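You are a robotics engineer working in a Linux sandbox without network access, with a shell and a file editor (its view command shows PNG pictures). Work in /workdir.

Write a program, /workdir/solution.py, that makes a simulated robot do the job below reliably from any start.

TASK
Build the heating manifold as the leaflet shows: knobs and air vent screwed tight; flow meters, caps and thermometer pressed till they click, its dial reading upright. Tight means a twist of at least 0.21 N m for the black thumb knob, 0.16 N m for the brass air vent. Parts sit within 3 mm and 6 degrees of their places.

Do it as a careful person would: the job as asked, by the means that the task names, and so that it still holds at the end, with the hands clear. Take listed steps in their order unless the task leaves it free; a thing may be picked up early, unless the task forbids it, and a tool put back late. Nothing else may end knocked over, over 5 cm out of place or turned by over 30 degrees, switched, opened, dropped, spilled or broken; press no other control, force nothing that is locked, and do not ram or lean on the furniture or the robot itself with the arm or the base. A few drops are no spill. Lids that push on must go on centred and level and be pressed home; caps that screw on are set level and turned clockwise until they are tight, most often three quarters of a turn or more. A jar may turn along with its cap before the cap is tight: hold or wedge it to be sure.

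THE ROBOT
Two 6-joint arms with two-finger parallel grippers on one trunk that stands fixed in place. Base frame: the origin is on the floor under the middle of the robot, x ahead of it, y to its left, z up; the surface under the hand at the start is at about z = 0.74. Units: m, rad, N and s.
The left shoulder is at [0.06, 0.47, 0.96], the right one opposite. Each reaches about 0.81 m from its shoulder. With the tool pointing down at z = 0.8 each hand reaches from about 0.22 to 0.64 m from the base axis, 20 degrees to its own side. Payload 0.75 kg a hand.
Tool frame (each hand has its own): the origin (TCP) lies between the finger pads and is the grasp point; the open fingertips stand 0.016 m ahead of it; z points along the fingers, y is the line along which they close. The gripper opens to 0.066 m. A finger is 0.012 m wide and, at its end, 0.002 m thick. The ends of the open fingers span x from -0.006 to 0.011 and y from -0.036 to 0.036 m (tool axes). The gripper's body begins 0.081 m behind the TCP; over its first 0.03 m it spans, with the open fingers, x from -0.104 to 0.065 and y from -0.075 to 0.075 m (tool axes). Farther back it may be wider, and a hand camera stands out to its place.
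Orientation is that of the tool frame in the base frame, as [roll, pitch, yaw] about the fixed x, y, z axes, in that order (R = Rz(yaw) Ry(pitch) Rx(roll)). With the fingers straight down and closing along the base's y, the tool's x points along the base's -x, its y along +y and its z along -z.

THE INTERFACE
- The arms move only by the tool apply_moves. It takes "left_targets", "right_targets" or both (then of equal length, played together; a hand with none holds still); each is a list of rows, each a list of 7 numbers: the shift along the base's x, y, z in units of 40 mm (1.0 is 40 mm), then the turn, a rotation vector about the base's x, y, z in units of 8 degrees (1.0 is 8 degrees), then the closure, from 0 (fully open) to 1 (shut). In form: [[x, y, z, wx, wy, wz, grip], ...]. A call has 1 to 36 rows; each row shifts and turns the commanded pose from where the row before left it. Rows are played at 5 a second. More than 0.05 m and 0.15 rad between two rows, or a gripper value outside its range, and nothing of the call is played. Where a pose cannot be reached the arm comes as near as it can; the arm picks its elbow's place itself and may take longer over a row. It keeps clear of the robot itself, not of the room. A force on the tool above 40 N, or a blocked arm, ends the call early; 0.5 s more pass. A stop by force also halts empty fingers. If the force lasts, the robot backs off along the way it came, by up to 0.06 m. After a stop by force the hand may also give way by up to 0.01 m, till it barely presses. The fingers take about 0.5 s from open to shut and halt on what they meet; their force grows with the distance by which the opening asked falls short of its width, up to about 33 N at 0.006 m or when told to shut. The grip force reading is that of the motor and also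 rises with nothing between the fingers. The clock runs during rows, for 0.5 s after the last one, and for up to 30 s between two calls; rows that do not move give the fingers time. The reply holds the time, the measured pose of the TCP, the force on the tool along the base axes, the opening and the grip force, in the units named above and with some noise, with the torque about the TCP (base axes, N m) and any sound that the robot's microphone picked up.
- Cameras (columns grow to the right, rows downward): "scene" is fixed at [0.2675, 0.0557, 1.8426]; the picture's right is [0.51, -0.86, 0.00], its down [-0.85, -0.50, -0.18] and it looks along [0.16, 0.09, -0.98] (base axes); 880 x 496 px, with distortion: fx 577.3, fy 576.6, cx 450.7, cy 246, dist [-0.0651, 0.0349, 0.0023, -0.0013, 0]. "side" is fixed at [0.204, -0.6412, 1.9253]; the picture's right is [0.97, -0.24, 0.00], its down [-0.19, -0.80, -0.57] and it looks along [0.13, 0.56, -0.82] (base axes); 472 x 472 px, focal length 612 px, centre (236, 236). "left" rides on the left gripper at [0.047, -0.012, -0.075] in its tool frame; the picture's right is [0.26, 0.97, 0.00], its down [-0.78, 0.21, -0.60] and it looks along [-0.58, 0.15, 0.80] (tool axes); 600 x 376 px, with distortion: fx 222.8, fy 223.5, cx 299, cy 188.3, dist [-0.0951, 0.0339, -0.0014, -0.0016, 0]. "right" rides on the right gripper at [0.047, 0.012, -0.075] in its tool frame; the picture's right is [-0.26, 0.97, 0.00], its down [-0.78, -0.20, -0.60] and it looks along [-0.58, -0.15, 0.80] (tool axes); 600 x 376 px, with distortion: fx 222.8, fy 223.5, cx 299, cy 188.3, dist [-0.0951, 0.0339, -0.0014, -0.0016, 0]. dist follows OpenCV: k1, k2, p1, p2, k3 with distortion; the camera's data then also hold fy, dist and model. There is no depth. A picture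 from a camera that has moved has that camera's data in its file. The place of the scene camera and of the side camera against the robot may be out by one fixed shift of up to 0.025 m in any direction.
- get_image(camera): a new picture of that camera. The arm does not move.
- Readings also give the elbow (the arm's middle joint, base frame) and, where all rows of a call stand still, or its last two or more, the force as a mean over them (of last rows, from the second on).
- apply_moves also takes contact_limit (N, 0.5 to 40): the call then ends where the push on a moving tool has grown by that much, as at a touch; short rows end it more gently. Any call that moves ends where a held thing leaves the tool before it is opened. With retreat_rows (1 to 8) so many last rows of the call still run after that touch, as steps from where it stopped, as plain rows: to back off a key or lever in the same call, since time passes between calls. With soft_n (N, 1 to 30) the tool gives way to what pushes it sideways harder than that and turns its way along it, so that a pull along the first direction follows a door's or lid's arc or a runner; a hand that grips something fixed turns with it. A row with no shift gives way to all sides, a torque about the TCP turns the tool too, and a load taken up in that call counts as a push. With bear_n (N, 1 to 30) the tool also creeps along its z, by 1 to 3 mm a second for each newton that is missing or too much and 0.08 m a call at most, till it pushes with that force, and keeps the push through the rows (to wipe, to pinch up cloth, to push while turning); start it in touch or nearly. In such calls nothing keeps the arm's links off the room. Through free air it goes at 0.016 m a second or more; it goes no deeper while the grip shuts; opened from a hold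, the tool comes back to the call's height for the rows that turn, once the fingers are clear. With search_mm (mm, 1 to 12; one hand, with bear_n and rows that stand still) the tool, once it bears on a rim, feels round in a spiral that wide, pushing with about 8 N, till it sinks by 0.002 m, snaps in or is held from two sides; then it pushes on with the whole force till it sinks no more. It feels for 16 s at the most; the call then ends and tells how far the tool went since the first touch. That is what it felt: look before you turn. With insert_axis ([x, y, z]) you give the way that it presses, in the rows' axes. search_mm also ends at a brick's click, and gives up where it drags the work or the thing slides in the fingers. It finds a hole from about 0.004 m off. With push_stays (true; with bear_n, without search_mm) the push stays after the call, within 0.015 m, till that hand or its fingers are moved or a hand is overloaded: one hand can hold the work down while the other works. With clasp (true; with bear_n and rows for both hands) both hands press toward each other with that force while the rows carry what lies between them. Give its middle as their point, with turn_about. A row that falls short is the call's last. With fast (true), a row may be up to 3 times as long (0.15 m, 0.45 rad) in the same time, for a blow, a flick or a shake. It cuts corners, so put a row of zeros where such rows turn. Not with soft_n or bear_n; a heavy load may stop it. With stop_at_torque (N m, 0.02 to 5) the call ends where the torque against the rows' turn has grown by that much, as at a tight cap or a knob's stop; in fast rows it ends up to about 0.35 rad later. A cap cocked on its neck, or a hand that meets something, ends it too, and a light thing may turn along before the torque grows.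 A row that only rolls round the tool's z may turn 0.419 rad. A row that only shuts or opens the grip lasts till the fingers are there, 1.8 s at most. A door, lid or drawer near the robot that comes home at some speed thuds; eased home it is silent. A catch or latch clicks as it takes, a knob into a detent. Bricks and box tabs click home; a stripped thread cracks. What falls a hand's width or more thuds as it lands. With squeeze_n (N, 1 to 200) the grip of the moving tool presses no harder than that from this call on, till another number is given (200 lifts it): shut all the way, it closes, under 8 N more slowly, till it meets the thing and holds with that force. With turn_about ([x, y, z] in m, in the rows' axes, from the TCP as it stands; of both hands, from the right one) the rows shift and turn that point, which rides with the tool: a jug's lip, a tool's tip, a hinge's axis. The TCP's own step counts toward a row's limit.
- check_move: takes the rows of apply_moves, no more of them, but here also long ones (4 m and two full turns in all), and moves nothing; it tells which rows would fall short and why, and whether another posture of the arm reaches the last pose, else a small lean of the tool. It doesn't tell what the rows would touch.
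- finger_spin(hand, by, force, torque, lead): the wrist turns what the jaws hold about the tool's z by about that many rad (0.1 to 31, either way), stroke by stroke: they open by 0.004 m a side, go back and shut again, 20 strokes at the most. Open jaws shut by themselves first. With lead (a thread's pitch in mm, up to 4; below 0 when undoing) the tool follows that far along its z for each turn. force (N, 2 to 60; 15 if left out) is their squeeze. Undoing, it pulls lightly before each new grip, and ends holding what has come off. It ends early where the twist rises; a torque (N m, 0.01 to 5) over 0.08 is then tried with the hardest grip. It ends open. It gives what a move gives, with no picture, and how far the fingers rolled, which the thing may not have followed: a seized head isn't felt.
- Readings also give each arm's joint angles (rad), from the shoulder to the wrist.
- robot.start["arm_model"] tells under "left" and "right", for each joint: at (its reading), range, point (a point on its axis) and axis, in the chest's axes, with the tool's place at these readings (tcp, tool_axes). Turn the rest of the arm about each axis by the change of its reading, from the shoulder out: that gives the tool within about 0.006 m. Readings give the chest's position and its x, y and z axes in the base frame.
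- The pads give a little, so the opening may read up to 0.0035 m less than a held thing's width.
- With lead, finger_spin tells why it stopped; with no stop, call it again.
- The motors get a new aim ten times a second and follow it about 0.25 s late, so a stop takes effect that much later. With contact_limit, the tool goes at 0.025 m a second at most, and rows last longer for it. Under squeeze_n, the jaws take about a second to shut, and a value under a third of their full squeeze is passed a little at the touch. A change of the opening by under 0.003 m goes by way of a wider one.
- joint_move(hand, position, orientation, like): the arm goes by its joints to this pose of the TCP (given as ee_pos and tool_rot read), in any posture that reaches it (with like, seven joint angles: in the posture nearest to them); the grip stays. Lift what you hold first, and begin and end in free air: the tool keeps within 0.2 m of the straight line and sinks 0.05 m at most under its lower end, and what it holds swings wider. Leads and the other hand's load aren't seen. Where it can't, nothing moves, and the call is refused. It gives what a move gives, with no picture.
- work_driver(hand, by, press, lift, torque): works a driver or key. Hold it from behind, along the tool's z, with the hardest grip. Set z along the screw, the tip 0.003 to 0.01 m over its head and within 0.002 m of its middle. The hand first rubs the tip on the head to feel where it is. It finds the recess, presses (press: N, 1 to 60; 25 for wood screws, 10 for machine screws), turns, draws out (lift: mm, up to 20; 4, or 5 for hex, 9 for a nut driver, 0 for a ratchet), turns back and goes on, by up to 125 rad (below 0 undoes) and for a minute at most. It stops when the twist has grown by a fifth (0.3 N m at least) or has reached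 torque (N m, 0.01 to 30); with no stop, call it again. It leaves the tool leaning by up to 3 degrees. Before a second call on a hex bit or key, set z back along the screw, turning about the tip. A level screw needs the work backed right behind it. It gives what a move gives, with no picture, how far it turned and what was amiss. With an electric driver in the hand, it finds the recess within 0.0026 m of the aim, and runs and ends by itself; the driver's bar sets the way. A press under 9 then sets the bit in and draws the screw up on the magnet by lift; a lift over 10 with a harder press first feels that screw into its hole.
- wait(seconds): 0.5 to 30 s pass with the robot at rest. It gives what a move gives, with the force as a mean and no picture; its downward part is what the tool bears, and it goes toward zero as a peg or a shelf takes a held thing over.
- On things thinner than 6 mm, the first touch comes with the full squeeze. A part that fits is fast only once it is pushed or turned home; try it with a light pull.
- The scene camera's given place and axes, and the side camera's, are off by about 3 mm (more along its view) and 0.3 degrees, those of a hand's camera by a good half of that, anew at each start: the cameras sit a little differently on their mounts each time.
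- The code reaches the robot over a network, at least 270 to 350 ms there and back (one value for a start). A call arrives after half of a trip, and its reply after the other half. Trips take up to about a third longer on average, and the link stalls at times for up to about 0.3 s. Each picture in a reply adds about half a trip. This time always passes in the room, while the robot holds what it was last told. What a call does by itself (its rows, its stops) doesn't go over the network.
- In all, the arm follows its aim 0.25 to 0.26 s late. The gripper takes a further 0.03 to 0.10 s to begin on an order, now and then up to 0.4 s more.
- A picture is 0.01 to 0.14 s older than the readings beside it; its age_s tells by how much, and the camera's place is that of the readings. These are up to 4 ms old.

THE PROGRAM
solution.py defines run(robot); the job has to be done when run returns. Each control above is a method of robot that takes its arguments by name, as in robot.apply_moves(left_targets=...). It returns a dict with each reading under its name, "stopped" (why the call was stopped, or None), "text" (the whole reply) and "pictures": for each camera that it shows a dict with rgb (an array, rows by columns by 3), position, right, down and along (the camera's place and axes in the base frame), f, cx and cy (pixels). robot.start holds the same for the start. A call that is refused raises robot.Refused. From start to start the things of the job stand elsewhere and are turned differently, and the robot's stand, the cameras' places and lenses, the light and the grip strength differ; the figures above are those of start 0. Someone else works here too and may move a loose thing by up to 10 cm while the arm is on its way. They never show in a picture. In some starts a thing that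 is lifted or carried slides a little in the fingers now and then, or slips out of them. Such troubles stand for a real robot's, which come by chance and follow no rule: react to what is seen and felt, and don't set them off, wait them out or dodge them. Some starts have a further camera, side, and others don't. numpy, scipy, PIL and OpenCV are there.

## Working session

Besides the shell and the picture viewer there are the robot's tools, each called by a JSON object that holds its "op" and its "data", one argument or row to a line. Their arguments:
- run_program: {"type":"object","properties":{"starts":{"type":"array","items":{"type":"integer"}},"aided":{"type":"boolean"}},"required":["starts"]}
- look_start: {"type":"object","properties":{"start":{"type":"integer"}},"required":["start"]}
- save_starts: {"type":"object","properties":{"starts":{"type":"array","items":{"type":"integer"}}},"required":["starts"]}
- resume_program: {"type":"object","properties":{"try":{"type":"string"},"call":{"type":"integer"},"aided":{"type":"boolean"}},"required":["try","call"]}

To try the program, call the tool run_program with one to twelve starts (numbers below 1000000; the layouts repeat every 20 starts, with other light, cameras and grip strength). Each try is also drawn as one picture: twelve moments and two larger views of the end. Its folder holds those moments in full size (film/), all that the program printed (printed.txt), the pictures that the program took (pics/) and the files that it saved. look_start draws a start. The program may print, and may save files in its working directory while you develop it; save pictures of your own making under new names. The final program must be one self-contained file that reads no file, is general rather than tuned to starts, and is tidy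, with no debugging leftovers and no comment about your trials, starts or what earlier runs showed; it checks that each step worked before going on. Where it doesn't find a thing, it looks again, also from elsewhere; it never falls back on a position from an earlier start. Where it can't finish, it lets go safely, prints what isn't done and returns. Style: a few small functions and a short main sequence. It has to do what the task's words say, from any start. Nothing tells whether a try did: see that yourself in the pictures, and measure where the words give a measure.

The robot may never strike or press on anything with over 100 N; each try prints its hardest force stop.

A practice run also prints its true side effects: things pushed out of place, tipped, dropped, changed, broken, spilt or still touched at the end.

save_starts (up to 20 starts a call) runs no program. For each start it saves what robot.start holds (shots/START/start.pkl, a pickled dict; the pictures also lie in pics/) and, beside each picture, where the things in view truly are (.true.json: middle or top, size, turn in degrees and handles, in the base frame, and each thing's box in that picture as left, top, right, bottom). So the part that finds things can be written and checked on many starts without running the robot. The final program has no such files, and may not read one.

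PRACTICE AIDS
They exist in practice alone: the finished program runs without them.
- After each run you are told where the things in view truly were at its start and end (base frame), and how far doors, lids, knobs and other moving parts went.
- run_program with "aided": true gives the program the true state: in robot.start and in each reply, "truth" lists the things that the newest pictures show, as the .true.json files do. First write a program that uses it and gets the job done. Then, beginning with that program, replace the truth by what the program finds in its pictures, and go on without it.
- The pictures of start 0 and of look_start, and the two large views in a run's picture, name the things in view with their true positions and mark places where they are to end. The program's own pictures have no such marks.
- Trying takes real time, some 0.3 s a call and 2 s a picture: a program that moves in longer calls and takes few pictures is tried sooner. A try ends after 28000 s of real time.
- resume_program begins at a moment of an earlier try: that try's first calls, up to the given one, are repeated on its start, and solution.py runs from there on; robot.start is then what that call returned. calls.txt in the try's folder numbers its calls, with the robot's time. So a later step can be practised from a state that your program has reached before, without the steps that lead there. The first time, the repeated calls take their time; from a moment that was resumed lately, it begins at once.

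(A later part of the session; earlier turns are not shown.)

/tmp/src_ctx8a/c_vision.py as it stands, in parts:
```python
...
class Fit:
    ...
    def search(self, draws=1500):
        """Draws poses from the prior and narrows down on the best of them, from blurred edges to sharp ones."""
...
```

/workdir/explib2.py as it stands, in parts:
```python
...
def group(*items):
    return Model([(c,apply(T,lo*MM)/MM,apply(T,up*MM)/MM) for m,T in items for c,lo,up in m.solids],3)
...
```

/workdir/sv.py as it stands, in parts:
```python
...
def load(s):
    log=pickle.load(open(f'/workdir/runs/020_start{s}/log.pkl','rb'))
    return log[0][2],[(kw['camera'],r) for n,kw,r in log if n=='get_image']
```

```bash
cd /workdir && ./ll 027 194 452 604 150 | grep -v "^[0-9]* travel [RL] ([0-9]* [-0-9]* 910\|assembly"; cat lz.py | head -30
```

```text
452 fit#157 cap 0.49/1.00 [6.8 -3.8 0.2|0 0.1 0]
452 SHIFT None Move(6.4 bridge(327.1 -62.3 798.4|-0.9 89.1 y-55.4) L tilt41 w20 aside)
452 pick Move(6.4 bridge(327.1 -62.3 798.4|-0.9 89.1 y-55.4) L tilt41 w20 aside)
452 approach L bridge(327.1 -62.3 798.4|-0.9 89.1 y-55.4) (-3.7 0 21.4|49 0 y180) 44
453 travel R (9.3 -226.6 1008 y-79) -> [-3.6 -4.2 -11.6|0.2 -1.5 -0.8]
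455 travel L (326.8 -40.9 857.1|0.7 -41.1 y-89.2) -> [5.2 -2.4 12.6|-1.9 -0.6 0.8]
456 fit#158 bridge 0.78/1.00 [0.4 -16.6 3.2|-14.1 0.2 0]
459 fit#159 bridge 0.35/1.00 [-1.2 1.1 0.3|0.7 0.3 -0.7]
465 settle L (326.4 -56.1 800.5|-0.3 -54.6 y-89) -> True [-0.5 -0.2 0.6|0.5 0.7 -0.2]
465 -> (326.4 -77.8 801.9|-0.2 76.4 y-92.5)
466 shut L bridge 20 -> w17 F[-3 5 4]
468 fit#160 bridge 0.25/0.74 [-0.7 5.6 -1.7|5.8 -1.6 0.7]
468 fit#161 bridge 0.38/0.90 [-1.3 12.5 -3.1|13.7 -1 -0.5]
468 drop_off L False -> (670.5 60.2 797.9|-59.9 30 y150),
468 set_down L (670.5 60.2 797.9|-59.9 30 y150)
470 travel L (663.4 66.2 834.1|43.2 -22.8 y-29) -> [2.1 1.3 6.8|-1.1 -0.2 0.3]
471 fit#162 bridge 0.55/0.82 [-0.8 2 1.2|0.3 0.2 0.3]
471 fit#163 bridge 0.55/0.80 [-0.8 2.2 1.2|0.4 0.2 0.5]
472 settle L (664.2 64.2 809.9|43.3 -23.2 y-29.1) -> True [1.3 -0.8 1.2|-0.2 -0.1 0]
473 lower L (670.5 60.2 797.9|-59.9 30 y150) 4 -> 3.525 [0.4 0.8 3.5|-0.3 -0.4 0.3]w17 F[-5 4 3]
474 lower L (670.5 60.2 797.9|-59.9 30 y150) 1 -> 2.492 [0.7 -0.1 2.5|-0.3 -0.8 -0.2]w17 F[-4 3 4]
475 lower L (670.5 60.2 797.9|-59.9 30 y150) -2 -> 2.155 [1.7 -0.8 2.2|-0.6 -0.8 -0.2]w17 F[-8 6 7]
478 let_go L 44 -> 
478 survey 0
480 travel L (9.3 226.6 1008 y79) -> [-5.1 5.1 -23.4|-2.9 1.2 -0.1]
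482 travel R (380.8 -49 918.6|9.6 11.4 y-130) -> [2.7 2.4 8.4|0.8 -0.5 -0.3]
484 travel R (440.1 -88.7 918.6|1.3 14.9 y-95) -> [0.6 -0.6 1.3|-0.3 -1 0]
486 travel R (570.6 -150 918.7|20 0 y180) -> [0.4 -0.2 2.6|1.9 -0.1 0.2]
488 travel R (450 -349.4 918.7|0 20 y-90) -> [-1 -1.6 -9.4|-1.1 -2 -0.2]
490 travel R (407.6 -245.8 917.3|5 -8.6 y-60) -> [0.8 1.2 0.5|-0.4 -0.3 -0.5]
492 travel R (250 -245.2 917.3|0 -10 y-90) -> [0.7 -1.4 -4.6|0.9 0.6 -0.2]
494 travel R (214.8 -100 917.3|-10 0 y180) -> [-2.1 0.4 4.6|1.5 0.4 0.4]
496 travel R (9.3 -226.6 1008 y-79) -> [-0.7 -3.1 -4.8|0.2 -0.9 -0.4]
497 travel L (381 219.2 918.6|11.4 -9.6 y140) -> [2.6 -2.4 4.2|-0.4 -0.7 0.2]
499 travel L (470 229.4 918.7|0 -20 y90) -> [1.9 0.1 5.4|0.6 -1.3 0.1]
501 travel L (530.5 99.7 918.7|17.2 -9.8 y150) -> [-0.2 -1.8 2.6|-1.8 -0.2 -0.4]
503 travel L (534.2 352.4 917.3|-8.6 -5 y-150) -> [1.2 3.9 -4.1|-1.1 0.2 -0.1]
505 travel L (492.4 404.2 917.3|-5 -8.6 y-120) -> [-1.9 -0.1 -3.2|-0.7 0.6 0.3]
507 travel L (532.4 401.4 918.3|4.3 2.5 y-150) -> [0.6 -1.6 0.9|1 -0.4 0]
509 travel L (294.2 347.6 917.3|-8.6 5 y150) -> [-0.9 -1.6 -5|0.5 -0.3 -0.3]
511 travel L (252.8 350 918.3|5 0 y180) -> [2.1 1.1 -2.2|-0.2 0.5 0.5]
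513 travel L (212.8 250 918.3|5 0 y180) -> [-1 -0.4 2.2|-0.4 0.1 -0.1]
515 travel L (9.3 226.6 1008 y79) -> [-2 -0.4 1.6|-0.6 -0.6 -0.2]
515 found 20 of 20, cpu 11
515 bridge(625 99 761.3|-2.7 2.2 y144) 0.56
515 -> cpu13
515 SHIFT None Move(27.5 bridge(625 99 761.3|-2.7 2.2 y144) L tilt40 w20 aside)
515 pick Move(27.5 bridge(625 99 761.3|-2.7 2.2 y144) L tilt40 w20 aside)
515 approach L bridge(625 99 761.3|-2.7 2.2 y144) (5.6 0 -3.7|-43 0 y0) 44
516 travel L (620.7 102.2 820.3|31.1 -21.8 y143.8) -> [3.8 -3.7 15.9|-0.6 -0.8 0]
517 fit#180 bridge 0.66/0.82 [-3 -1.3 4.1|0.8 0.9 1.5]
520 fit#181 bridge 0.64/0.96 [-0.2 -1 0.2|2.5 1.7 0.2]
525 settle L (617.6 99.5 769.9|29.5 -18.1 y144.6) -> True [0.3 0.4 1.2|0.5 0.4 0]
525 -> (621.9 96.7 765.6|-5.3 5.4 y145.8)
526 shut L bridge 20 -> w19.5 F[-3 3 2]
528 fit#182 bridge 0.56/0.81 [1.7 -0.5 -0.6|-2.7 2.1 0.9]
528 fit#183 bridge 0.56/0.82 [1.7 -0.4 -0.6|-3 2.3 0.9]
528 drop_off L False -> (324 -48.5 797.9|0 -87 y-90),(0 0 0 y180)
528 set_down L (324 -48.5 797.9|0 -87 y90)
529 travel L (324.6 -45.8 840.6|-2.2 -49.2 y-93.5) -> [-6.6 0.4 -6.9|-3.9 -0.3 -0.1]
530 fit#184 bridge 0.51/0.83 [-0.2 -0.3 -0.1|-0.1 -0.1 0.5]
530 fit#185 bridge 0.51/0.83 [-0.2 -0.3 -0.1|-0.1 -0.1 0.5]
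532 settle L (324.8 -45.5 817.7|-2.7 -49.1 y-93.8) -> True [0.7 -0.6 1.1|0 0.4 -0.1]
533 lower L (324 -48.5 797.9|0 -87 y90) 4 -> 3.809 [0.5 0.6 3.8|-0.3 -0.9 -0.1]w19.5 F[-1 1 3]
534 lower L (324 -48.5 797.9|0 -87 y90) 1 -> 1.394 [0.7 0.6 1.4|-0.3 -0.9 0.2]w19.5 F[-1 2 3]
535 lower L (324 -48.5 797.9|0 -87 y90) -2 -> 1.289 [1.3 -1.3 1.3|-1.2 -1.1 0.2]w19.5 F[0 0 4]
538 let_go L 44 -> 
538 survey 0
540 travel L (9.3 226.6 1008 y79) -> [-4.4 2.1 -13.8|-2.5 0.3 0.5]
542 travel R (380.8 -49 918.6|9.6 11.4 y-130) -> [3.8 0.6 9.2|1 -0.7 -0.1]
544 travel R (440.1 -88.7 918.6|1.3 14.9 y-95) -> [-1.1 0.9 -0.3|-0.5 -1 -0.2]
546 travel R (570.6 -150 918.7|20 0 y180) -> [1.8 -1.7 5.4|2.1 -0.2 -0.1]
548 travel R (450 -349.4 918.7|0 20 y-90) -> [-1.4 0.7 -9.9|-1.2 -1.7 -0.2]
550 travel R (407.6 -245.8 917.3|5 -8.6 y-60) -> [0.9 -1.6 -2.4|-0.1 -0.6 -0.2]
552 travel R (250 -245.2 917.3|0 -10 y-90) -> [0.7 -1.4 -3.7|0.9 0.9 0.1]
554 travel R (214.8 -100 917.3|-10 0 y180) -> [-2.1 1.2 4.3|1.8 0.4 0]
556 travel R (9.3 -226.6 1008 y-79) -> [0.5 -4.3 -6.1|0.5 -1 -0.3]
557 travel L (381 219.2 918.6|11.4 -9.6 y140) -> [2.6 0.3 4.7|-0.5 -0.3 0.3]
559 travel L (470 229.4 918.7|0 -20 y90) -> [0.8 0.9 3.9|0.4 -1.4 0.1]
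561 travel L (530.5 99.7 918.7|17.2 -9.8 y150) -> [-0.4 -1.4 4|-1.8 -0.1 0.1]
563 travel L (534.2 352.4 917.3|-8.6 -5 y-150) -> [0.8 1.1 -2.9|-1.3 0.3 -0.7]
565 travel L (492.4 404.2 917.3|-5 -8.6 y-120) -> [-0.9 0.2 -3|-0.5 0.2 0.3]
567 travel L (532.4 401.4 918.3|4.3 2.5 y-150) -> [-0.1 -2.8 1.4|0.7 -0.5 0.1]
569 travel L (294.2 347.6 917.3|-8.6 5 y150) -> [-2.8 0.2 -9.3|1 -0.3 -0.5]
571 travel L (252.8 350 918.3|5 0 y180) -> [1.8 -0.8 -1.8|-0.3 0.2 0.3]
573 travel L (212.8 250 918.3|5 0 y180) -> [-0.6 -1.1 2.5|-0.6 0.1 -0.5]
575 travel L (9.3 226.6 1008 y79) -> [-0.6 0.9 -1|-0.6 -0.8 0.2]
575 found 20 of 20, cpu 9
575 bridge(324 -131.5 755|0.1 0 y89.5) 0.74
575 -> cpu12
575 SHIFT None Move(14.8 bridge(324 -131.5 755|0.1 0 y89.5) R tilt43 w20 aside)
575 pick Move(14.8 bridge(324 -131.5 755|0.1 0 y89.5) R tilt43 w20 aside)
575 approach R bridge(324 -131.5 755|0.1 0 y89.5) (5.6 0 -3.7|-43 0 y0) 30
577 travel R (324 -125.8 813.7|-0.3 -43 y89.4) -> [5.5 5.3 9.4|2.6 -1.4 -0.4]
578 fit#202 bridge 0.89/0.67 [-0.7 1.8 1.1|-0.2 0 -0.3]
581 fit#203 bridge 0.69/0.94 [-0.5 -1.9 -1.7|-0.5 0.5 0]
586 settle R (322.8 -125.9 758|-0.8 -43.7 y89.6) -> True [0.1 0.2 -0.6|0.4 0.7 -0.2]
586 -> (322.7 -131.6 754.4|-0.4 -0.7 y89.2)
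587 shut R bridge 20 -> w19.6 F[-4 -4 14]
589 fit#204 bridge 0.55/0.77 [2.8 0.1 -0.3|0.1 -0.4 0.6]
589 fit#205 bridge 0.46/0.77 [4 -8.7 -0.2|8.9 5.2 0.5]
589 drop_off R False -> (324 -63.5 797.9|0 87 y90),(0 0 0 y180)
589 set_down R (324 -63.5 797.9|0 87 y-90)
590 travel R (324.7 -68.5 838.3|0.6 49.7 y90.1) -> [1.4 1 -2.1|-0.2 -0.9 0.5]
591 fit#206 bridge 0.55/0.74 [0.5 -0.4 0.3|-0.3 -0.6 -0.5]
591 fit#207 bridge 0.55/0.74 [0.5 -0.4 0.3|-0.3 -0.6 -0.5]
595 settle R (324.3 -68.1 815|-0.2 50.1 y89.9) -> True [0.1 0.1 -2.4|0.4 -0.6 -0.1]
596 lower R (324 -63.5 797.9|0 87 y-90) 4 -> 4.555 [0.5 -0.1 4.6|-0.3 0.3 -0.2]w19.3 F[-4 -3 4]
597 lower R (324 -63.5 797.9|0 87 y-90) 1 -> 1.677 [0.5 -0.2 1.7|-0.3 0.5 -0.2]w19.3 F[-4 -3 3]
598 lower R (324 -63.5 797.9|0 87 y-90) -2 -> -1.05 [-0.5 0.6 -1|0 0.6 0.2]w19.3 F[-5 -4 5]
599 lower R (324 -63.5 797.9|0 87 y-90) -5 -> -1.718 [-0.2 2.8 -1.7|0.5 0.3 0.3]w19.4 F[-5 -3 9]
602 let_go R 44 -> 
602 free_hands 
604 travel R (9.3 -226.6 1008 y-79) -> [-2.4 0.6 -8|1.3 -0.7 -0.1]
# python3 lz.py 026_160 x,y,z(mm) half-width(mm) call... : crops of those calls' pictures round a point -> v/a.png
import sys;A=sys.argv[1:];sys.argv=sys.argv[:1]
exec(open('/workdir/lg.py').read().split("if __name__")[0])
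L=Log(A[0]);P=np.array(A[1].split(','),float)*MM;R=float(A[2])*MM;ims=[]
cams={no[0]:cam for s in L.surveys for no,cam,_ in s['views']};cams.update({e['no'][0]:e['camera'] for e in L.events if e['no']})
ns=[]
for a in A[3:]:
    if '-' in a: lo,hi=map(int,a.split('-'));ns+=[n for n in L.files if lo<=n<=hi]
    else: ns.append(int(a))
for n in ns:
    pic=L.pic((n,));v=View(pic,cams.get(n,camera_of(pic)));c=v.project(P);loc=apply(inverse(v.camera),P)
    if loc[2]<.02 or (c<0).any() or (c>v.size).any(): continue
    h=v.focal[0]*R/loc[2];W,H=400,300;sc=W/2/h;M=np.array([[sc,0,W/2-sc*c[0]],[0,sc,H/2-sc*c[1]]])
    im=cv2.warpAffine((255*(pic['rgb']/255.)**.75).astype(np.uint8),M,(W,H),flags=cv2.INTER_CUBIC);cv2.putText(im,'n%d'%n,(3,14),0,.5,(0,255,255),1);ims.append((sc,im[...,::-1].copy()))
if len(ims)>6 and any('-' in a for a in A[3:]): t=sorted(s for s,_ in ims)[5];ims=[i for i in ims if i[0]<=t]
mont([i for _,i in ims],'/workdir/v/a.png',3,1)
```

```bash
cd /workdir && ./ll 027 182 220 235 150 | tail -18; echo; ./ll 027 186 265 283 150; echo;  ./ll 027 186 387 406 150; echo; ./ll 027 184 244 277 150
```

```text
221 lower L (400.7 442 803.6|62.6 27.3 y-63.5) -6 -> -3.234 [2.8 1.9 -3.2|0.3 -0.5 0.2]w19.5 F[-2 0 2]
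222 lower L (400.7 442 803.6|62.6 27.3 y-63.5) -12 -> -12.12 [-0.3 0.1 -12.1|-0.2 0.6 0]w19.5 F[-2 0 3]
223 lower L (400.7 442 803.6|62.6 27.3 y-63.5) -18 -> -17.52 [1.4 -0.3 -17.5|-0.3 0.2 0.1]w19.5 F[-1 0 2]
224 lower L (400.7 442 803.6|62.6 27.3 y-63.5) -24 -> -23.49 [0.4 -0.3 -23.5|-0.2 0.7 -0.1]w19.5 F[0 0 3]
225 lower L (400.7 442 803.6|62.6 27.3 y-63.5) -30 -> -30.12 [0.2 -0.3 -30.1|-0.2 0.7 0.2]w19.5 F[ 0 -1 2]
226 lower L (400.7 442 803.6|62.6 27.3 y-63.5) -36 -> -36.49 [-0.3 -0.5 -36.5|-0.2 0.9 0.1]w19.5 F[ 0 -1 2]
227 lower L (400.7 442 803.6|62.6 27.3 y-63.5) -42 -> -42.42 [-0.6 0.5 -42.4|0.2 0.9 -0.3]w19.5 F[-1 0 2]
228 lower L (400.7 442 803.6|62.6 27.3 y-63.5) -48 -> -47.16 [0.5 0.8 -47.2|0 0.4 0.2]w19.5 F[-2 0 4]
229 lower L (400.7 442 803.6|62.6 27.3 y-63.5) -54 -> -49.65 [1.7 -0.2 -49.6|-0.3 -0.1 0.4]w19 F[-10 1 20]
230 lower L (400.7 442 803.6|62.6 27.3 y-63.5) -60 -> -55.7 [1.8 -1.3 -55.7|-0.3 0 -0.4]w19 F[-17 2 32]
231 !! apply_moves stopped in row 3 (left hand): the force on the tool passed its limit at 51 N  | 
231 TROUBLE in lower : stopped in row 3 (left hand): the force on the tool passed its limit at 51 N 
233 let_go L 29 -> 
235 travel L (9.3 226.6 1008 y79) -> [-3.9 -0.5 -1.8|-1.3 0.9 -0.3]
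235 SHIFT 180 Move(inf insert(332.2 -177.8 747.4|78.7 -0.9 y0.1) R tilt89 w18 own)
235 FAILED no way
235 free_hands 
235 survey 0

265 let_go R 32 -> 
265 SHIFT None Move(5.9 insert(295.3 396.8 748.2|58.9 29.2 y163.4) L tilt39 w18 aside)
265 pick Move(5.9 insert(295.3 396.8 748.2|58.9 29.2 y163.4) L tilt39 w18 aside)
265 approach L insert(295.3 396.8 748.2|58.9 29.2 y163.4) (2.6 0.5 33.3|-40.2 -6.5 y10) 42
266 travel R (9.3 -226.6 1008 y-79) -> [1.5 0.5 -4.4|1.5 0.6 -0.7]
268 travel L (323.5 412.9 811.4|-33.5 -18.3 y-150.2) -> [4.7 0.6 2.5|-0.5 -0.9 0.3]
269 fit#94 insert 0.58/1.00 [-1.4 -0.1 -0.5|1 -1.2 -1.6]
272 fit#95 insert 0.46/1.00 [0.1 -0.1 0.1|0.4 -1 0.5]
278 settle L (322.2 411.9 757.3|-31.9 -16.5 y-151.2) -> False [1.5 0.2 1.1|0.6 -0.4 -0.4]
278 -> (294 396.6 747.8|59.2 27.9 y169.3)
279 !! apply_moves stopped in row 1 (left hand): the force on the tool passed its limit at 40 N  | 
279 TROUBLE in shut : stopped in row 1 (left hand): the force on the tool passed its limit at 40 N 
279 FAILED stopped in row 1 (left hand): the force on the tool passed its limit at 40 N 
279 free_hands 
281 let_go L 46.2 -> 
283 travel L (9.3 226.6 1008 y79) -> [-2 1.2 -4.1|-0.3 -0.2 -0.3]
283 SHIFT None Move(7.6 vent(492 540.7 757.3|31.7 -58.3 y120.9) L tilt39 w29 aside)
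283 pick Move(7.6 vent(492 540.7 757.3|31.7 -58.3 y120.9) L tilt39 w29 aside)
283 approach L vent(492 540.7 757.3|31.7 -58.3 y120.9) (11.8 0 49.4|-50 0 y180) 53

387 fit#131 flow meter 0.35/1.00 [0.6 0.6 -0.1|0.1 0.1 0]
387 SHIFT None Move(8.7 insert(293.4 398 748.6|52.9 35.2 y168.3) L tilt25 w18 aside)
387 pick Move(8.7 insert(293.4 398 748.6|52.9 35.2 y168.3) L tilt25 w18 aside)
387 approach L insert(293.4 398 748.6|52.9 35.2 y168.3) (7.9 2.9 27.9|-51.2 -16.5 y20) 42
388 travel L (315.2 412.1 816.7|-23.6 -7.6 y-138.8) -> [-1.4 0.8 -6|0.6 -0.2 0.3]
389 fit#132 insert 0.56/1.00 [-1.3 -0.1 1.6|-0.1 0.1 0.3]
392 fit#133 insert 0.47/1.00 [0.1 -0.5 -0.1|0.7 -0.9 -0.2]
393 settle L (313.8 411.4 763.7|-22.7 -7.1 y-138.7) -> True [-0.4 -0.6 -0.2|0.1 -0.3 -0.2]
393 -> (292.2 397.3 750.1|52.5 35.1 y171.2)
394 shut L insert 18 -> w17.5 F[3 0 4]
396 fit#134 insert 0.39/0.97 [-0.1 -0.2 1.7|-3.2 4.3 2.1]
396 fit#135 insert 0.41/0.98 [-0.4 -0.5 1.6|-7.1 9.2 4.3]
396 drop_off L False -> (310.8 412.3 752.7|-29.5 58.5 y-60),(0 0 0 y160)
396 set_down L (310.8 412.3 752.7|-29.5 58.5 y-175.5)
397 travel L (296.7 436.8 791.8|17.9 -32.9 y-61.2) -> [-0.5 1.7 -4.3|-0.6 -0.5 0]
398 fit#136 insert 0.44/0.96 [0.2 -0.2 1.1|-4.5 -2.5 0.2]
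398 fit#137 insert 0.48/0.97 [0.3 -0.3 1.5|-6.6 -3.2 0.6]
400 settle L (296.7 436.7 770.2|15.7 -28.8 y-61.4) -> True [0.5 0.1 1.1|0 1 -0.2]
401 lower L (310.8 412.3 752.7|-29.5 58.5 y-175.5) 4 -> 3.575 [0.7 -0.6 3.6|0.1 -1.4 0]w17.5 F[-3 0 4]
402 lower L (310.8 412.3 752.7|-29.5 58.5 y-175.5) 1 -> 2.979 [1.3 -0.5 3|0.1 -1.6 -0.3]w17.5 F[-6 -1 10]
403 lower L (310.8 412.3 752.7|-29.5 58.5 y-175.5) -2 -> 0.4962 [2.8 0.6 0.5|0.1 -1.4 0.2]w17.8 F[-5 0 18]
406 let_go L 42 -> 
406 SHIFT None Move(21.7 bridge(268.4 -245.5 798|6.6 -81.5 y47.7) R tilt47 w20 aside)
406 pick Move(21.7 bridge(268.4 -245.5 798|6.6 -81.5 y47.7) R tilt47 w20 aside)
406 approach R bridge(268.4 -245.5 798|6.6 -81.5 y47.7) (-3.7 0 21.4|49 0 y180) 44

244 travel L (9.3 226.6 1008 y79) -> [-1 1.3 -1|-0.2 -0.7 -0.2]
244 found 20 of 20, cpu 12
244 bridge(649.5 -49.9 761|50 1 y90.7) 0.38
244 vent(522 442.9 739.9|-0.2 -0.4 y0) 0.51
244 -> cpu14
244 SHIFT None Move(6.1 cap(558.3 -135.7 753.9|3.3 -86.6 y-175.4) R tilt47 w28 aside)
244 pick Move(6.1 cap(558.3 -135.7 753.9|3.3 -86.6 y-175.4) R tilt47 w28 aside)
244 approach R cap(558.3 -135.7 753.9|3.3 -86.6 y-175.4) (9.7 -5.6 31.6|-37 20.3 y150) 52
245 travel R (560.1 -167.3 819.7|-2.4 46.7 y-86.7) -> [9.4 2 14.4|0.1 -2.3 0]
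246 fit#96 cap 0.74/1.00 [-0.3 -0.6 0.9|-0.6 0 -0.3]
249 fit#97 cap 0.55/1.00 [-0.5 -1.3 0.2|-0.3 0 1.5]
257 settle R (560 -169 766.3|-3.3 45.7 y-85.4) -> True [-0.8 0.2 -0.3|-0.4 1 0.1]
257 -> (557.5 -137.6 755|4.6 -85.4 y-175.6)
258 shut R cap 28 -> w27.3 F[-1 0 2]
260 fit#98 cap 0.57/0.95 [0.2 -0.8 2.4|-0.9 0.1 -0.3]
260 fit#99 cap 0.58/0.92 [0.1 -2.6 2.5|-2.1 2.6 -1.3]
260 drop_off R False -> (304 -196 740.1 y0),(0 0 0 y50)
260 set_down R (304 -196 740.1 y50)
261 travel R (311.7 -193.4 806.5|-39.5 -13.9 y-158.5) -> [-0.4 1.7 -5.7|1.3 -1 -1.2]
262 fit#100 cap 0.69/1.00 [-4.5 -3.5 -1.3|-4.9 7.6 -0.3]
262 fit#101 cap 0.40/1.00 [-0.6 -2.7 -3|-3.3 0.9 -0.5]
267 settle R (311.7 -192.8 786.6|-32.1 -10.3 y-157.2) -> True [-1.7 0.2 -0.4|-0.6 -0.3 -0.1]
268 lower R (304 -196 740.1 y50) 4 -> 1.592 [-8.3 0 1.6|-0.1 2 0.5]w27 F[ 5 2 21]
269 lower R (304 -196 740.1 y50) 1 -> -2.723 [-6.3 0.4 -2.7|-0.5 0.4 0.7]w27 F[ 2 2 25]
270 lower R (304 -196 740.1 y50) -2 -> -3.705 [-4.4 0.6 -3.7|-0.6 0.4 0.6]w27.1 F[-8 -5 26]
271 lower R (304 -196 740.1 y50) -5 -> -5.517 [-0.7 1.7 -5.5|0.1 -0.2 0.5]w27.5 F[-2 0 25]
272 lower R (304 -196 740.1 y50) -8 -> -7.171 [1.8 2.1 -7.2|0.2 -0.8 -0.2]w27.6 F[-3 0 25]
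273 lower R (304 -196 740.1 y50) -11 -> -10.33 [2.7 1.8 -10.3|-0.1 -0.8 -0.6]w27.5 F[-3 0 24]
274 lower R (304 -196 740.1 y50) -14 -> -12.9 [3 1 -12.9|0.1 -0.6 -0.4]w27.5 F[-2 1 25]
276 let_go R 52 -> 
277 fit#102 cap 0.16/0.88 [-8.9 4.8 0.3|0 -0.1 0]
277 TROUBLE in set_down : the cap is not where it was
277 FAILED the cap is not where it was
277 free_hands 
```

```bash
cd /workdir && ./ll 027 184 110 132 150 | tail -14; python3 tt.py 027_184 188 bridge; python3 tt.py 027_184 160 bridge;  python3 tt.py 027_184 244 bridge; python3 tt.py 027_184 340 bridge; cat tt.py
```

```text
122 drop_off R False -> (304 -203.5 798.7|0 87 y-90),
122 set_down R (304 -203.5 798.7|0 87 y-90)
123 travel R (303.7 -183 836.4|-0.6 -44.5 y-91.1) -> [1.2 2.7 -0.5|1.8 -0.7 0.4]
124 fit#50 bridge 0.71/0.78 [-0.2 0 0|0 0.2 -0.3]
124 fit#51 bridge 0.71/0.78 [-0.2 0 0|0 0.2 -0.3]
125 settle R (303.8 -183 813.4|-0.3 -44.5 y-91.1) -> True [0.6 -0.7 2.2|-0.1 -1.1 -0.3]
126 lower R (304 -203.5 798.7|0 87 y-90) 4 -> 4.427 [-0.8 -0.6 4.4|-0.2 1.1 0]w19.4 F[0 0 2]
127 lower R (304 -203.5 798.7|0 87 y-90) 1 -> 0.4342 [-0.6 -0.6 0.4|0.1 0.7 -0.2]w19.4 F[0 1 3]
128 lower R (304 -203.5 798.7|0 87 y-90) -2 -> 0.3973 [-0.5 -0.6 0.4|-0.2 0.5 0]w19.4 F[-4 -6 9]
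129 lower R (304 -203.5 798.7|0 87 y-90) -5 -> -2.444 [-0.3 0.1 -2.4|-0.1 0.2 0.2]w19.4 F[-4 -5 12]
132 let_go R 30 -> 
132 SHIFT 93 Move(8.7 flow meter(419 420.7 740.1 y0) L tilt50 w15 aside)
132 pick Move(8.7 flow meter(419 420.7 740.1 y0) L tilt50 w15 aside)
132 approach L flow meter(419 420.7 740.1 y0) (10.2 5.9 51.4|-41.6 -22.5 y-150) 39
188 apply_moves : clamp bridge 367 -154 747 y66.0 t0 [ 20. 116.  15.] | clamp bridge 308 -156 763 y0.0 t164 [ 20. 116.  15.] | 
160 get_image right: clamp bridge 367 -154 747 y66.0 t0 [ 20. 116.  15.] | clamp bridge 308 -156 763 y0.0 t164 [ 20. 116.  15.] | 
244 apply_moves : clamp bridge 367 -154 747 y66.0 t0 [ 20. 116.  15.] | clamp bridge 308 -156 763 y0.0 t164 [ 20. 116.  15.] | 
274 apply_moves : clamp bridge 367 -154 747 y66.0 t0 [ 20. 116.  15.] | clamp bridge 292 -157 748 y8.0 t179 [ 20. 116.  15.] | 
# python3 tt.py 026_160 call [name]: the truth at (or last before) that call
import pickle,sys,glob,numpy as np
f=glob.glob('runs/'+sys.argv[1].replace('_','*start'))[0];L=pickle.load(open(f+'/log.pkl','rb'));n0=int(sys.argv[2]);name=sys.argv[3] if len(sys.argv)>3 else ''
c=[c for c in L['calls'] if c[0]<=n0 and c[3].get('truth')][-1];print(c[0],c[1],c[2].get('camera',''),end=': ')
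for t in c[3]['truth']:
    if name in t['name']: print(t['name'][:14],'%.0f %.0f %.0f'%tuple(np.array(t['centre'])*1000),'y%s t%s'%(t.get('yaw'),t.get('tilt')),np.round(np.array(t['size'])*1000) if name else '',end=' | ')
print()
```

```bash
cd /workdir && python3 lz.py 027_184 305,-160,760 90 152-190
```

```text
(no output)
```

View /workdir/v/a.png

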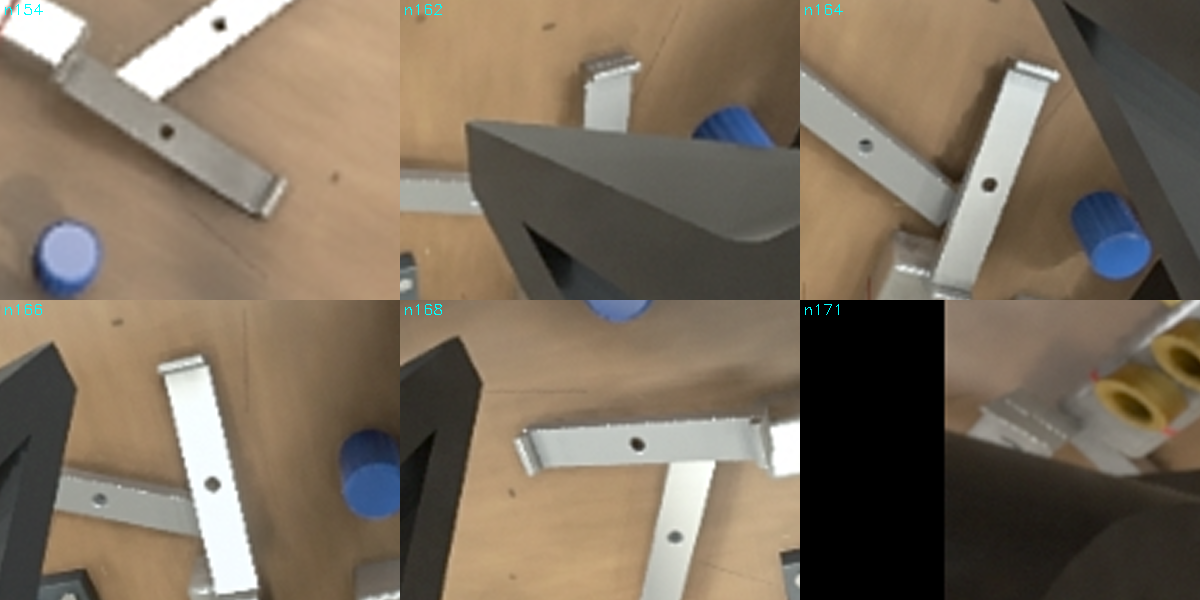

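```bash
cd /workdir && cat > /tmp/a.py <<'E'
import pickle,numpy as np,re,glob
L=pickle.load(open('runs/027_start186/log.pkl','rb'))
for c in L['calls']:
    if 270<=c[0]<=281 and c[1]=='apply_moves': print(c[0],np.round(c[3]['left_ee_pos'],4),c[3]['left_ft_force'],c[3].get('left_mean force'),c[3]['left_gripper_width'],c[3]['left_grip_force'],len(c[2]['left_targets']))
# free-air forces in lower calls
rows=[]
for f in glob.glob('runs/02[67]_*/log.txt'):
    ctx=None
    for l in open(f):
        m=re.search(r'^\s*\d+\s+\d+\s+(set_down|insert|pick) ',l)
        if m: ctx=m.group(1)
        m=re.search(r'lower [LR] \(.*\) (-?[\d.]+) -> (-?[\d.e-]+) .*w([\d.]+) F\[\s*(-?\d+)\s+(-?\d+)\s+(-?\d+)',l)
        if m: rows.append((ctx,*map(float,m.groups())))
for ctx in ('set_down','insert'):
    R=np.array([r[1:] for r in rows if r[0]==ctx])
    for h in sorted(set(R[:,0]))[::-1]:
        s=R[R[:,0]==h]
        if len(s)>3: print(ctx,h,len(s),'Fz',np.percentile(s[:,5],[0,10,50,90,100]).round(0),'lag',np.percentile(s[:,1]-h,[0,10,50,90,100]).round(1))
E
python3 - < /tmp/a.py
```

```text
270 [0.3406 0.4162 0.7909] [-1.5, 0.0, 2.9] None 0.0422 0.0 3
271 [0.337  0.4156 0.7643] [0.2, 0.5, 3.7] None 0.0422 0.0 4
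273 [0.3354 0.4155 0.7537] [-5.3, -0.5, 3.9] None 0.0422 0.0 3
274 [0.3367 0.4156 0.7527] [-2.4, 1.4, 9.9] None 0.0421 0.7 2
275 [0.3368 0.4156 0.7526] [-0.3, 1.8, 15.6] None 0.0422 0.5 2
276 [0.3368 0.4156 0.7526] [-5.4, 2.7, 18.9] None 0.0422 0.5 2
277 [0.3371 0.4155 0.7525] [-4.9, 2.6, 25.9] None 0.0428 2.8 2
278 [0.3371 0.4155 0.7525] [-11.7, 2.6, 28.1] None 0.0429 2.8 2
279 [0.3399 0.4149 0.7529] [2.2, -0.6, 0.6] [-12.61, 2.79, 28.92] 0.0362 0.0 1
280 [0.3396 0.415  0.7529] [5.6, -0.9, 1.2] [4.58, -0.43, 0.74] 0.0461 0.1 1
281 [0.3395 0.4165 0.7965] [7.1, -0.3, -7.4] None 0.0462 0.2 5
set_down 4.0 184 Fz [-2. -1.  3.  4. 21.] lag [-3.5 -1.5 -0.4  1.1  6.7]
set_down 1.0 178 Fz [-2.  0.  4.  8. 25.] lag [-3.7 -0.7  0.7  2.1  3.5]
set_down -2.0 169 Fz [-1.  3.  8. 14. 26.] lag [-1.7  0.9  2.8  4.6  5.3]
set_down -5.0 60 Fz [ 4.  7. 10. 14. 25.] lag [-0.9  2.1  3.9  4.8  5.2]
set_down -8.0 8 Fz [ 9. 10. 12. 19. 25.] lag [0.6 0.8 3.1 4.7 4.8]
insert 52.0 18 Fz [-3. -2.  3.  4.  4.] lag [-1.8 -0.4  1.   4.2 13.3]
insert 44.0 23 Fz [-4. -3.  2.  3.  3.] lag [-5.9 -1.   0.4  3.4  4.3]
insert 43.0 18 Fz [-2. -2.  2.  3.  4.] lag [-8.5 -5.1 -0.3  1.9  2.1]
insert 36.0 22 Fz [-2. -2.  3.  3.  4.] lag [-4.8 -1.6  0.8  3.4  4.3]
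insert 35.0 103 Fz [-5. -3.  2.  3.  4.] lag [-5.7 -1.3  1.1  3.4 15.6]
insert 34.0 31 Fz [-5. -4. -3.  2.  3.] lag [-7.8 -6.1 -1.4  2.3  6.3]
insert 32.0 18 Fz [1. 2. 3. 3. 4.] lag [-3.6 -2.2  0.4  2.3  2.6]
insert 27.0 22 Fz [-3. -3.  3.  3.  4.] lag [-3.5 -2.7  0.4  2.   2.9]
insert 26.0 80 Fz [-5. -3.  2.  3.  4.] lag [-7.  -3.8  0.   2.3  6. ]
insert 25.0 31 Fz [-6. -4. -3.  2.  2.] lag [-5.5 -4.5  0.4  2.4  5.6]
insert 24.0 23 Fz [0. 1. 2. 4. 7.] lag [-4.1 -1.6  0.3  2.   2.9]
insert 23.0 18 Fz [3. 3. 3. 3. 4.] lag [-1.9 -1.2  0.6  3.5  4.6]
insert 16.0 22 Fz [2. 2. 3. 4. 4.] lag [-4.3 -1.6  0.1  1.2  2.6]
insert 15.0 103 Fz [ 0.  2.  3.  4. 11.] lag [-5.1 -2.1  0.5  2.7  7.3]
insert 14.0 31 Fz [-5. -4. -2.  3.  7.] lag [-1.7 -0.2  1.7  3.9  5.2]
insert 7.0 22 Fz [ 2.  3.  4. 10. 11.] lag [-0.6  0.2  1.5  6.2  8.9]
insert 6.0 80 Fz [ 3.  3.  4.  9. 10.] lag [-4.3 -0.9  2.7  7.1  9.8]
insert 5.0 31 Fz [-5. -2.  0.  5. 13.] lag [-2.1 -0.   1.5  6.9 14.5]
insert 4.0 17 Fz [ 3.  4.  5. 12. 13.] lag [-0.   0.9  2.2  3.7  4.4]
insert 3.0 30 Fz [ 2.  3.  4. 10. 12.] lag [-0.4  0.5  2.2  4.8  6.4]
insert 1.0 49 Fz [ 2.  3.  4. 11. 15.] lag [-0.4  0.2  1.4  8.5 11.4]
insert -1.0 17 Fz [ 3.  3.  5. 11. 12.] lag [0.1 0.6 2.  5.9 7.1]
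insert -2.0 18 Fz [-4. -1.  2.  9. 11.] lag [ 1.5  1.8  3.2  7.6 10. ]
```

```bash
cd /workdir && cat > /tmp/a.py <<'E'
import pickle,numpy as np,re,glob
out=[];sett=[]
for f in sorted(glob.glob('runs/02[67]_*')):
    L=pickle.load(open(f+'/log.pkl','rb'));C={c[0]:c for c in L['calls']}
    lines=open(f+'/log.txt').read().split('\n');inapp=None;last=0
    for l in lines:
        m=re.match(r'\s*(\d+)\s+\d+\s+(.*)',l)
        if not m: continue
        n,t=int(m.group(1)),m.group(2)
        if t.startswith('approach'): inapp=(n,'left' if t.split()[1]=='L' else 'right',t.split('(')[0][11:])
        if t.startswith('fit#'): last=n
        if inapp and t.startswith('settle'):
            a=inapp[1]
            F=lambda k:C[k][3][a+'_ft_force'][2] if k in C and C[k][1]=='apply_moves' and a+'_targets' in C[k][2] else None
            free=[F(k) for k in range(inapp[0]+1,last) if F(k) is not None];fin=[F(k) for k in range(last+1,n+1) if F(k) is not None]
            out+=free
            if max(fin,default=0)>6.5: sett.append((f[5:],n,inapp[2],np.round(fin).astype(int).tolist(),t.split('->')[1][:30]))
            inapp=None
print(len(out),np.percentile(out,[0,1,50,99,99.8,100]))
for s in sett: print(*s)
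E
python3 - < /tmp/a.py
```

```text
1100 [-5.9 -3.1  3.3  4.8  5.2 11.2]
026_start161 77 supply bar [7, 5, 7, 5]  True [0.2 -0.1 -0.2|0.6 -0.3 
026_start161 313 supply bar [7]  True [0.3 -0.2 -1.9|0.1 -0.6 
026_start165 46 supply bar [4, 6, 8, 9]  True [-0.8 -0.2 -0.5|0.0 -0.7
026_start165 72 bridge [9]  True [-0.3 0.3 -1.5|0.4 -0.5 
026_start165 91 return bar [7]  True [0.2 0.5 0.5|-0.2 0.6 0.
026_start165 796 flow meter [8, 12, 14, 16, 17, 14]  False [-0.7 1.8 0.6|-0.8 0.4 
026_start167 215 bridge [7]  True [-0.3 0.4 -1.6|-0.5 0.3 
026_start167 588 vent [8, 11, 17, 20, 24, 27]  False [-2.3 -0.2 -2.6|0.3 0.1
026_start170 79 supply bar [4, 6, 8]  True [-0.8 -0.3 0.1|0.4 -0.1 
026_start170 923 flow meter [12]  True [-0.6 -0.6 0.7|0.2 0.1 -
026_start173 86 thermometer [12, 11, 10, 8, 11, 10]  False [37.7 -21.9 -80.8|1.8 3
026_start173 355 flow meter [7, 8, 10, 10, 11, 12]  False [-0.2 1.9 -2.0|-0.4 0.3
026_start173 421 insert [7, 10]  True [-0.0 -0.7 -1.6|0.1 1.3 
026_start178 113 supply bar [6, 9, 11, 9, 12, 13]  False [-0.7 -1.3 -1.6|-0.2 -1
026_start178 318 supply bar [4, 9]  True [0.3 0.7 0.8|-0.6 -0.4 0
026_start178 385 supply bar [7]  True [0.2 -0.4 0.7|-1.1 -0.2 
026_start178 410 supply bar [4, 4, 9, 8]  True [0.3 0.8 0.9|-0.4 -0.0 -
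026_start178 455 supply bar [4, 8]  True [0.3 -0.3 0.6|-0.6 0.1 0
026_start178 640 supply bar [3, 9, 7, 10]  True [0.1 0.7 1.1|-0.4 -0.5 0
026_start178 743 supply bar [4, 6, 6, 7, 5, 8]  False [-0.6 0.8 0.9|-0.1 -0.1
026_start178 828 supply bar [5, 7, 7]  True [-0.9 -0.0 -0.2|-0.9 0.0
026_start178 852 supply bar [5, 6, 11]  True [0.3 0.3 1.8|-0.3 0.3 0.
027_start182 416 cap [3, 5, 7, 8, 9, 7]  False [-3.2 1.2 -0.6|0.3 -0.0
027_start184 290 flow meter [3, 10, 15, 15, 20, 21]  False [1.0 -0.2 2.2|-0.3 0.7 
027_start186 278 insert [4, 10, 16, 19, 26, 28]  False [1.5 0.2 1.1|0.6 -0.4 -
027_start186 375 flow meter [3, 4, 5, 6, 7, 5]  False [-2.3 -0.2 0.2|-1.1 0.9
027_start194 586 bridge [8, 10, 13, 14, 14]  True [0.1 0.2 -0.6|0.4 0.7 -0
```

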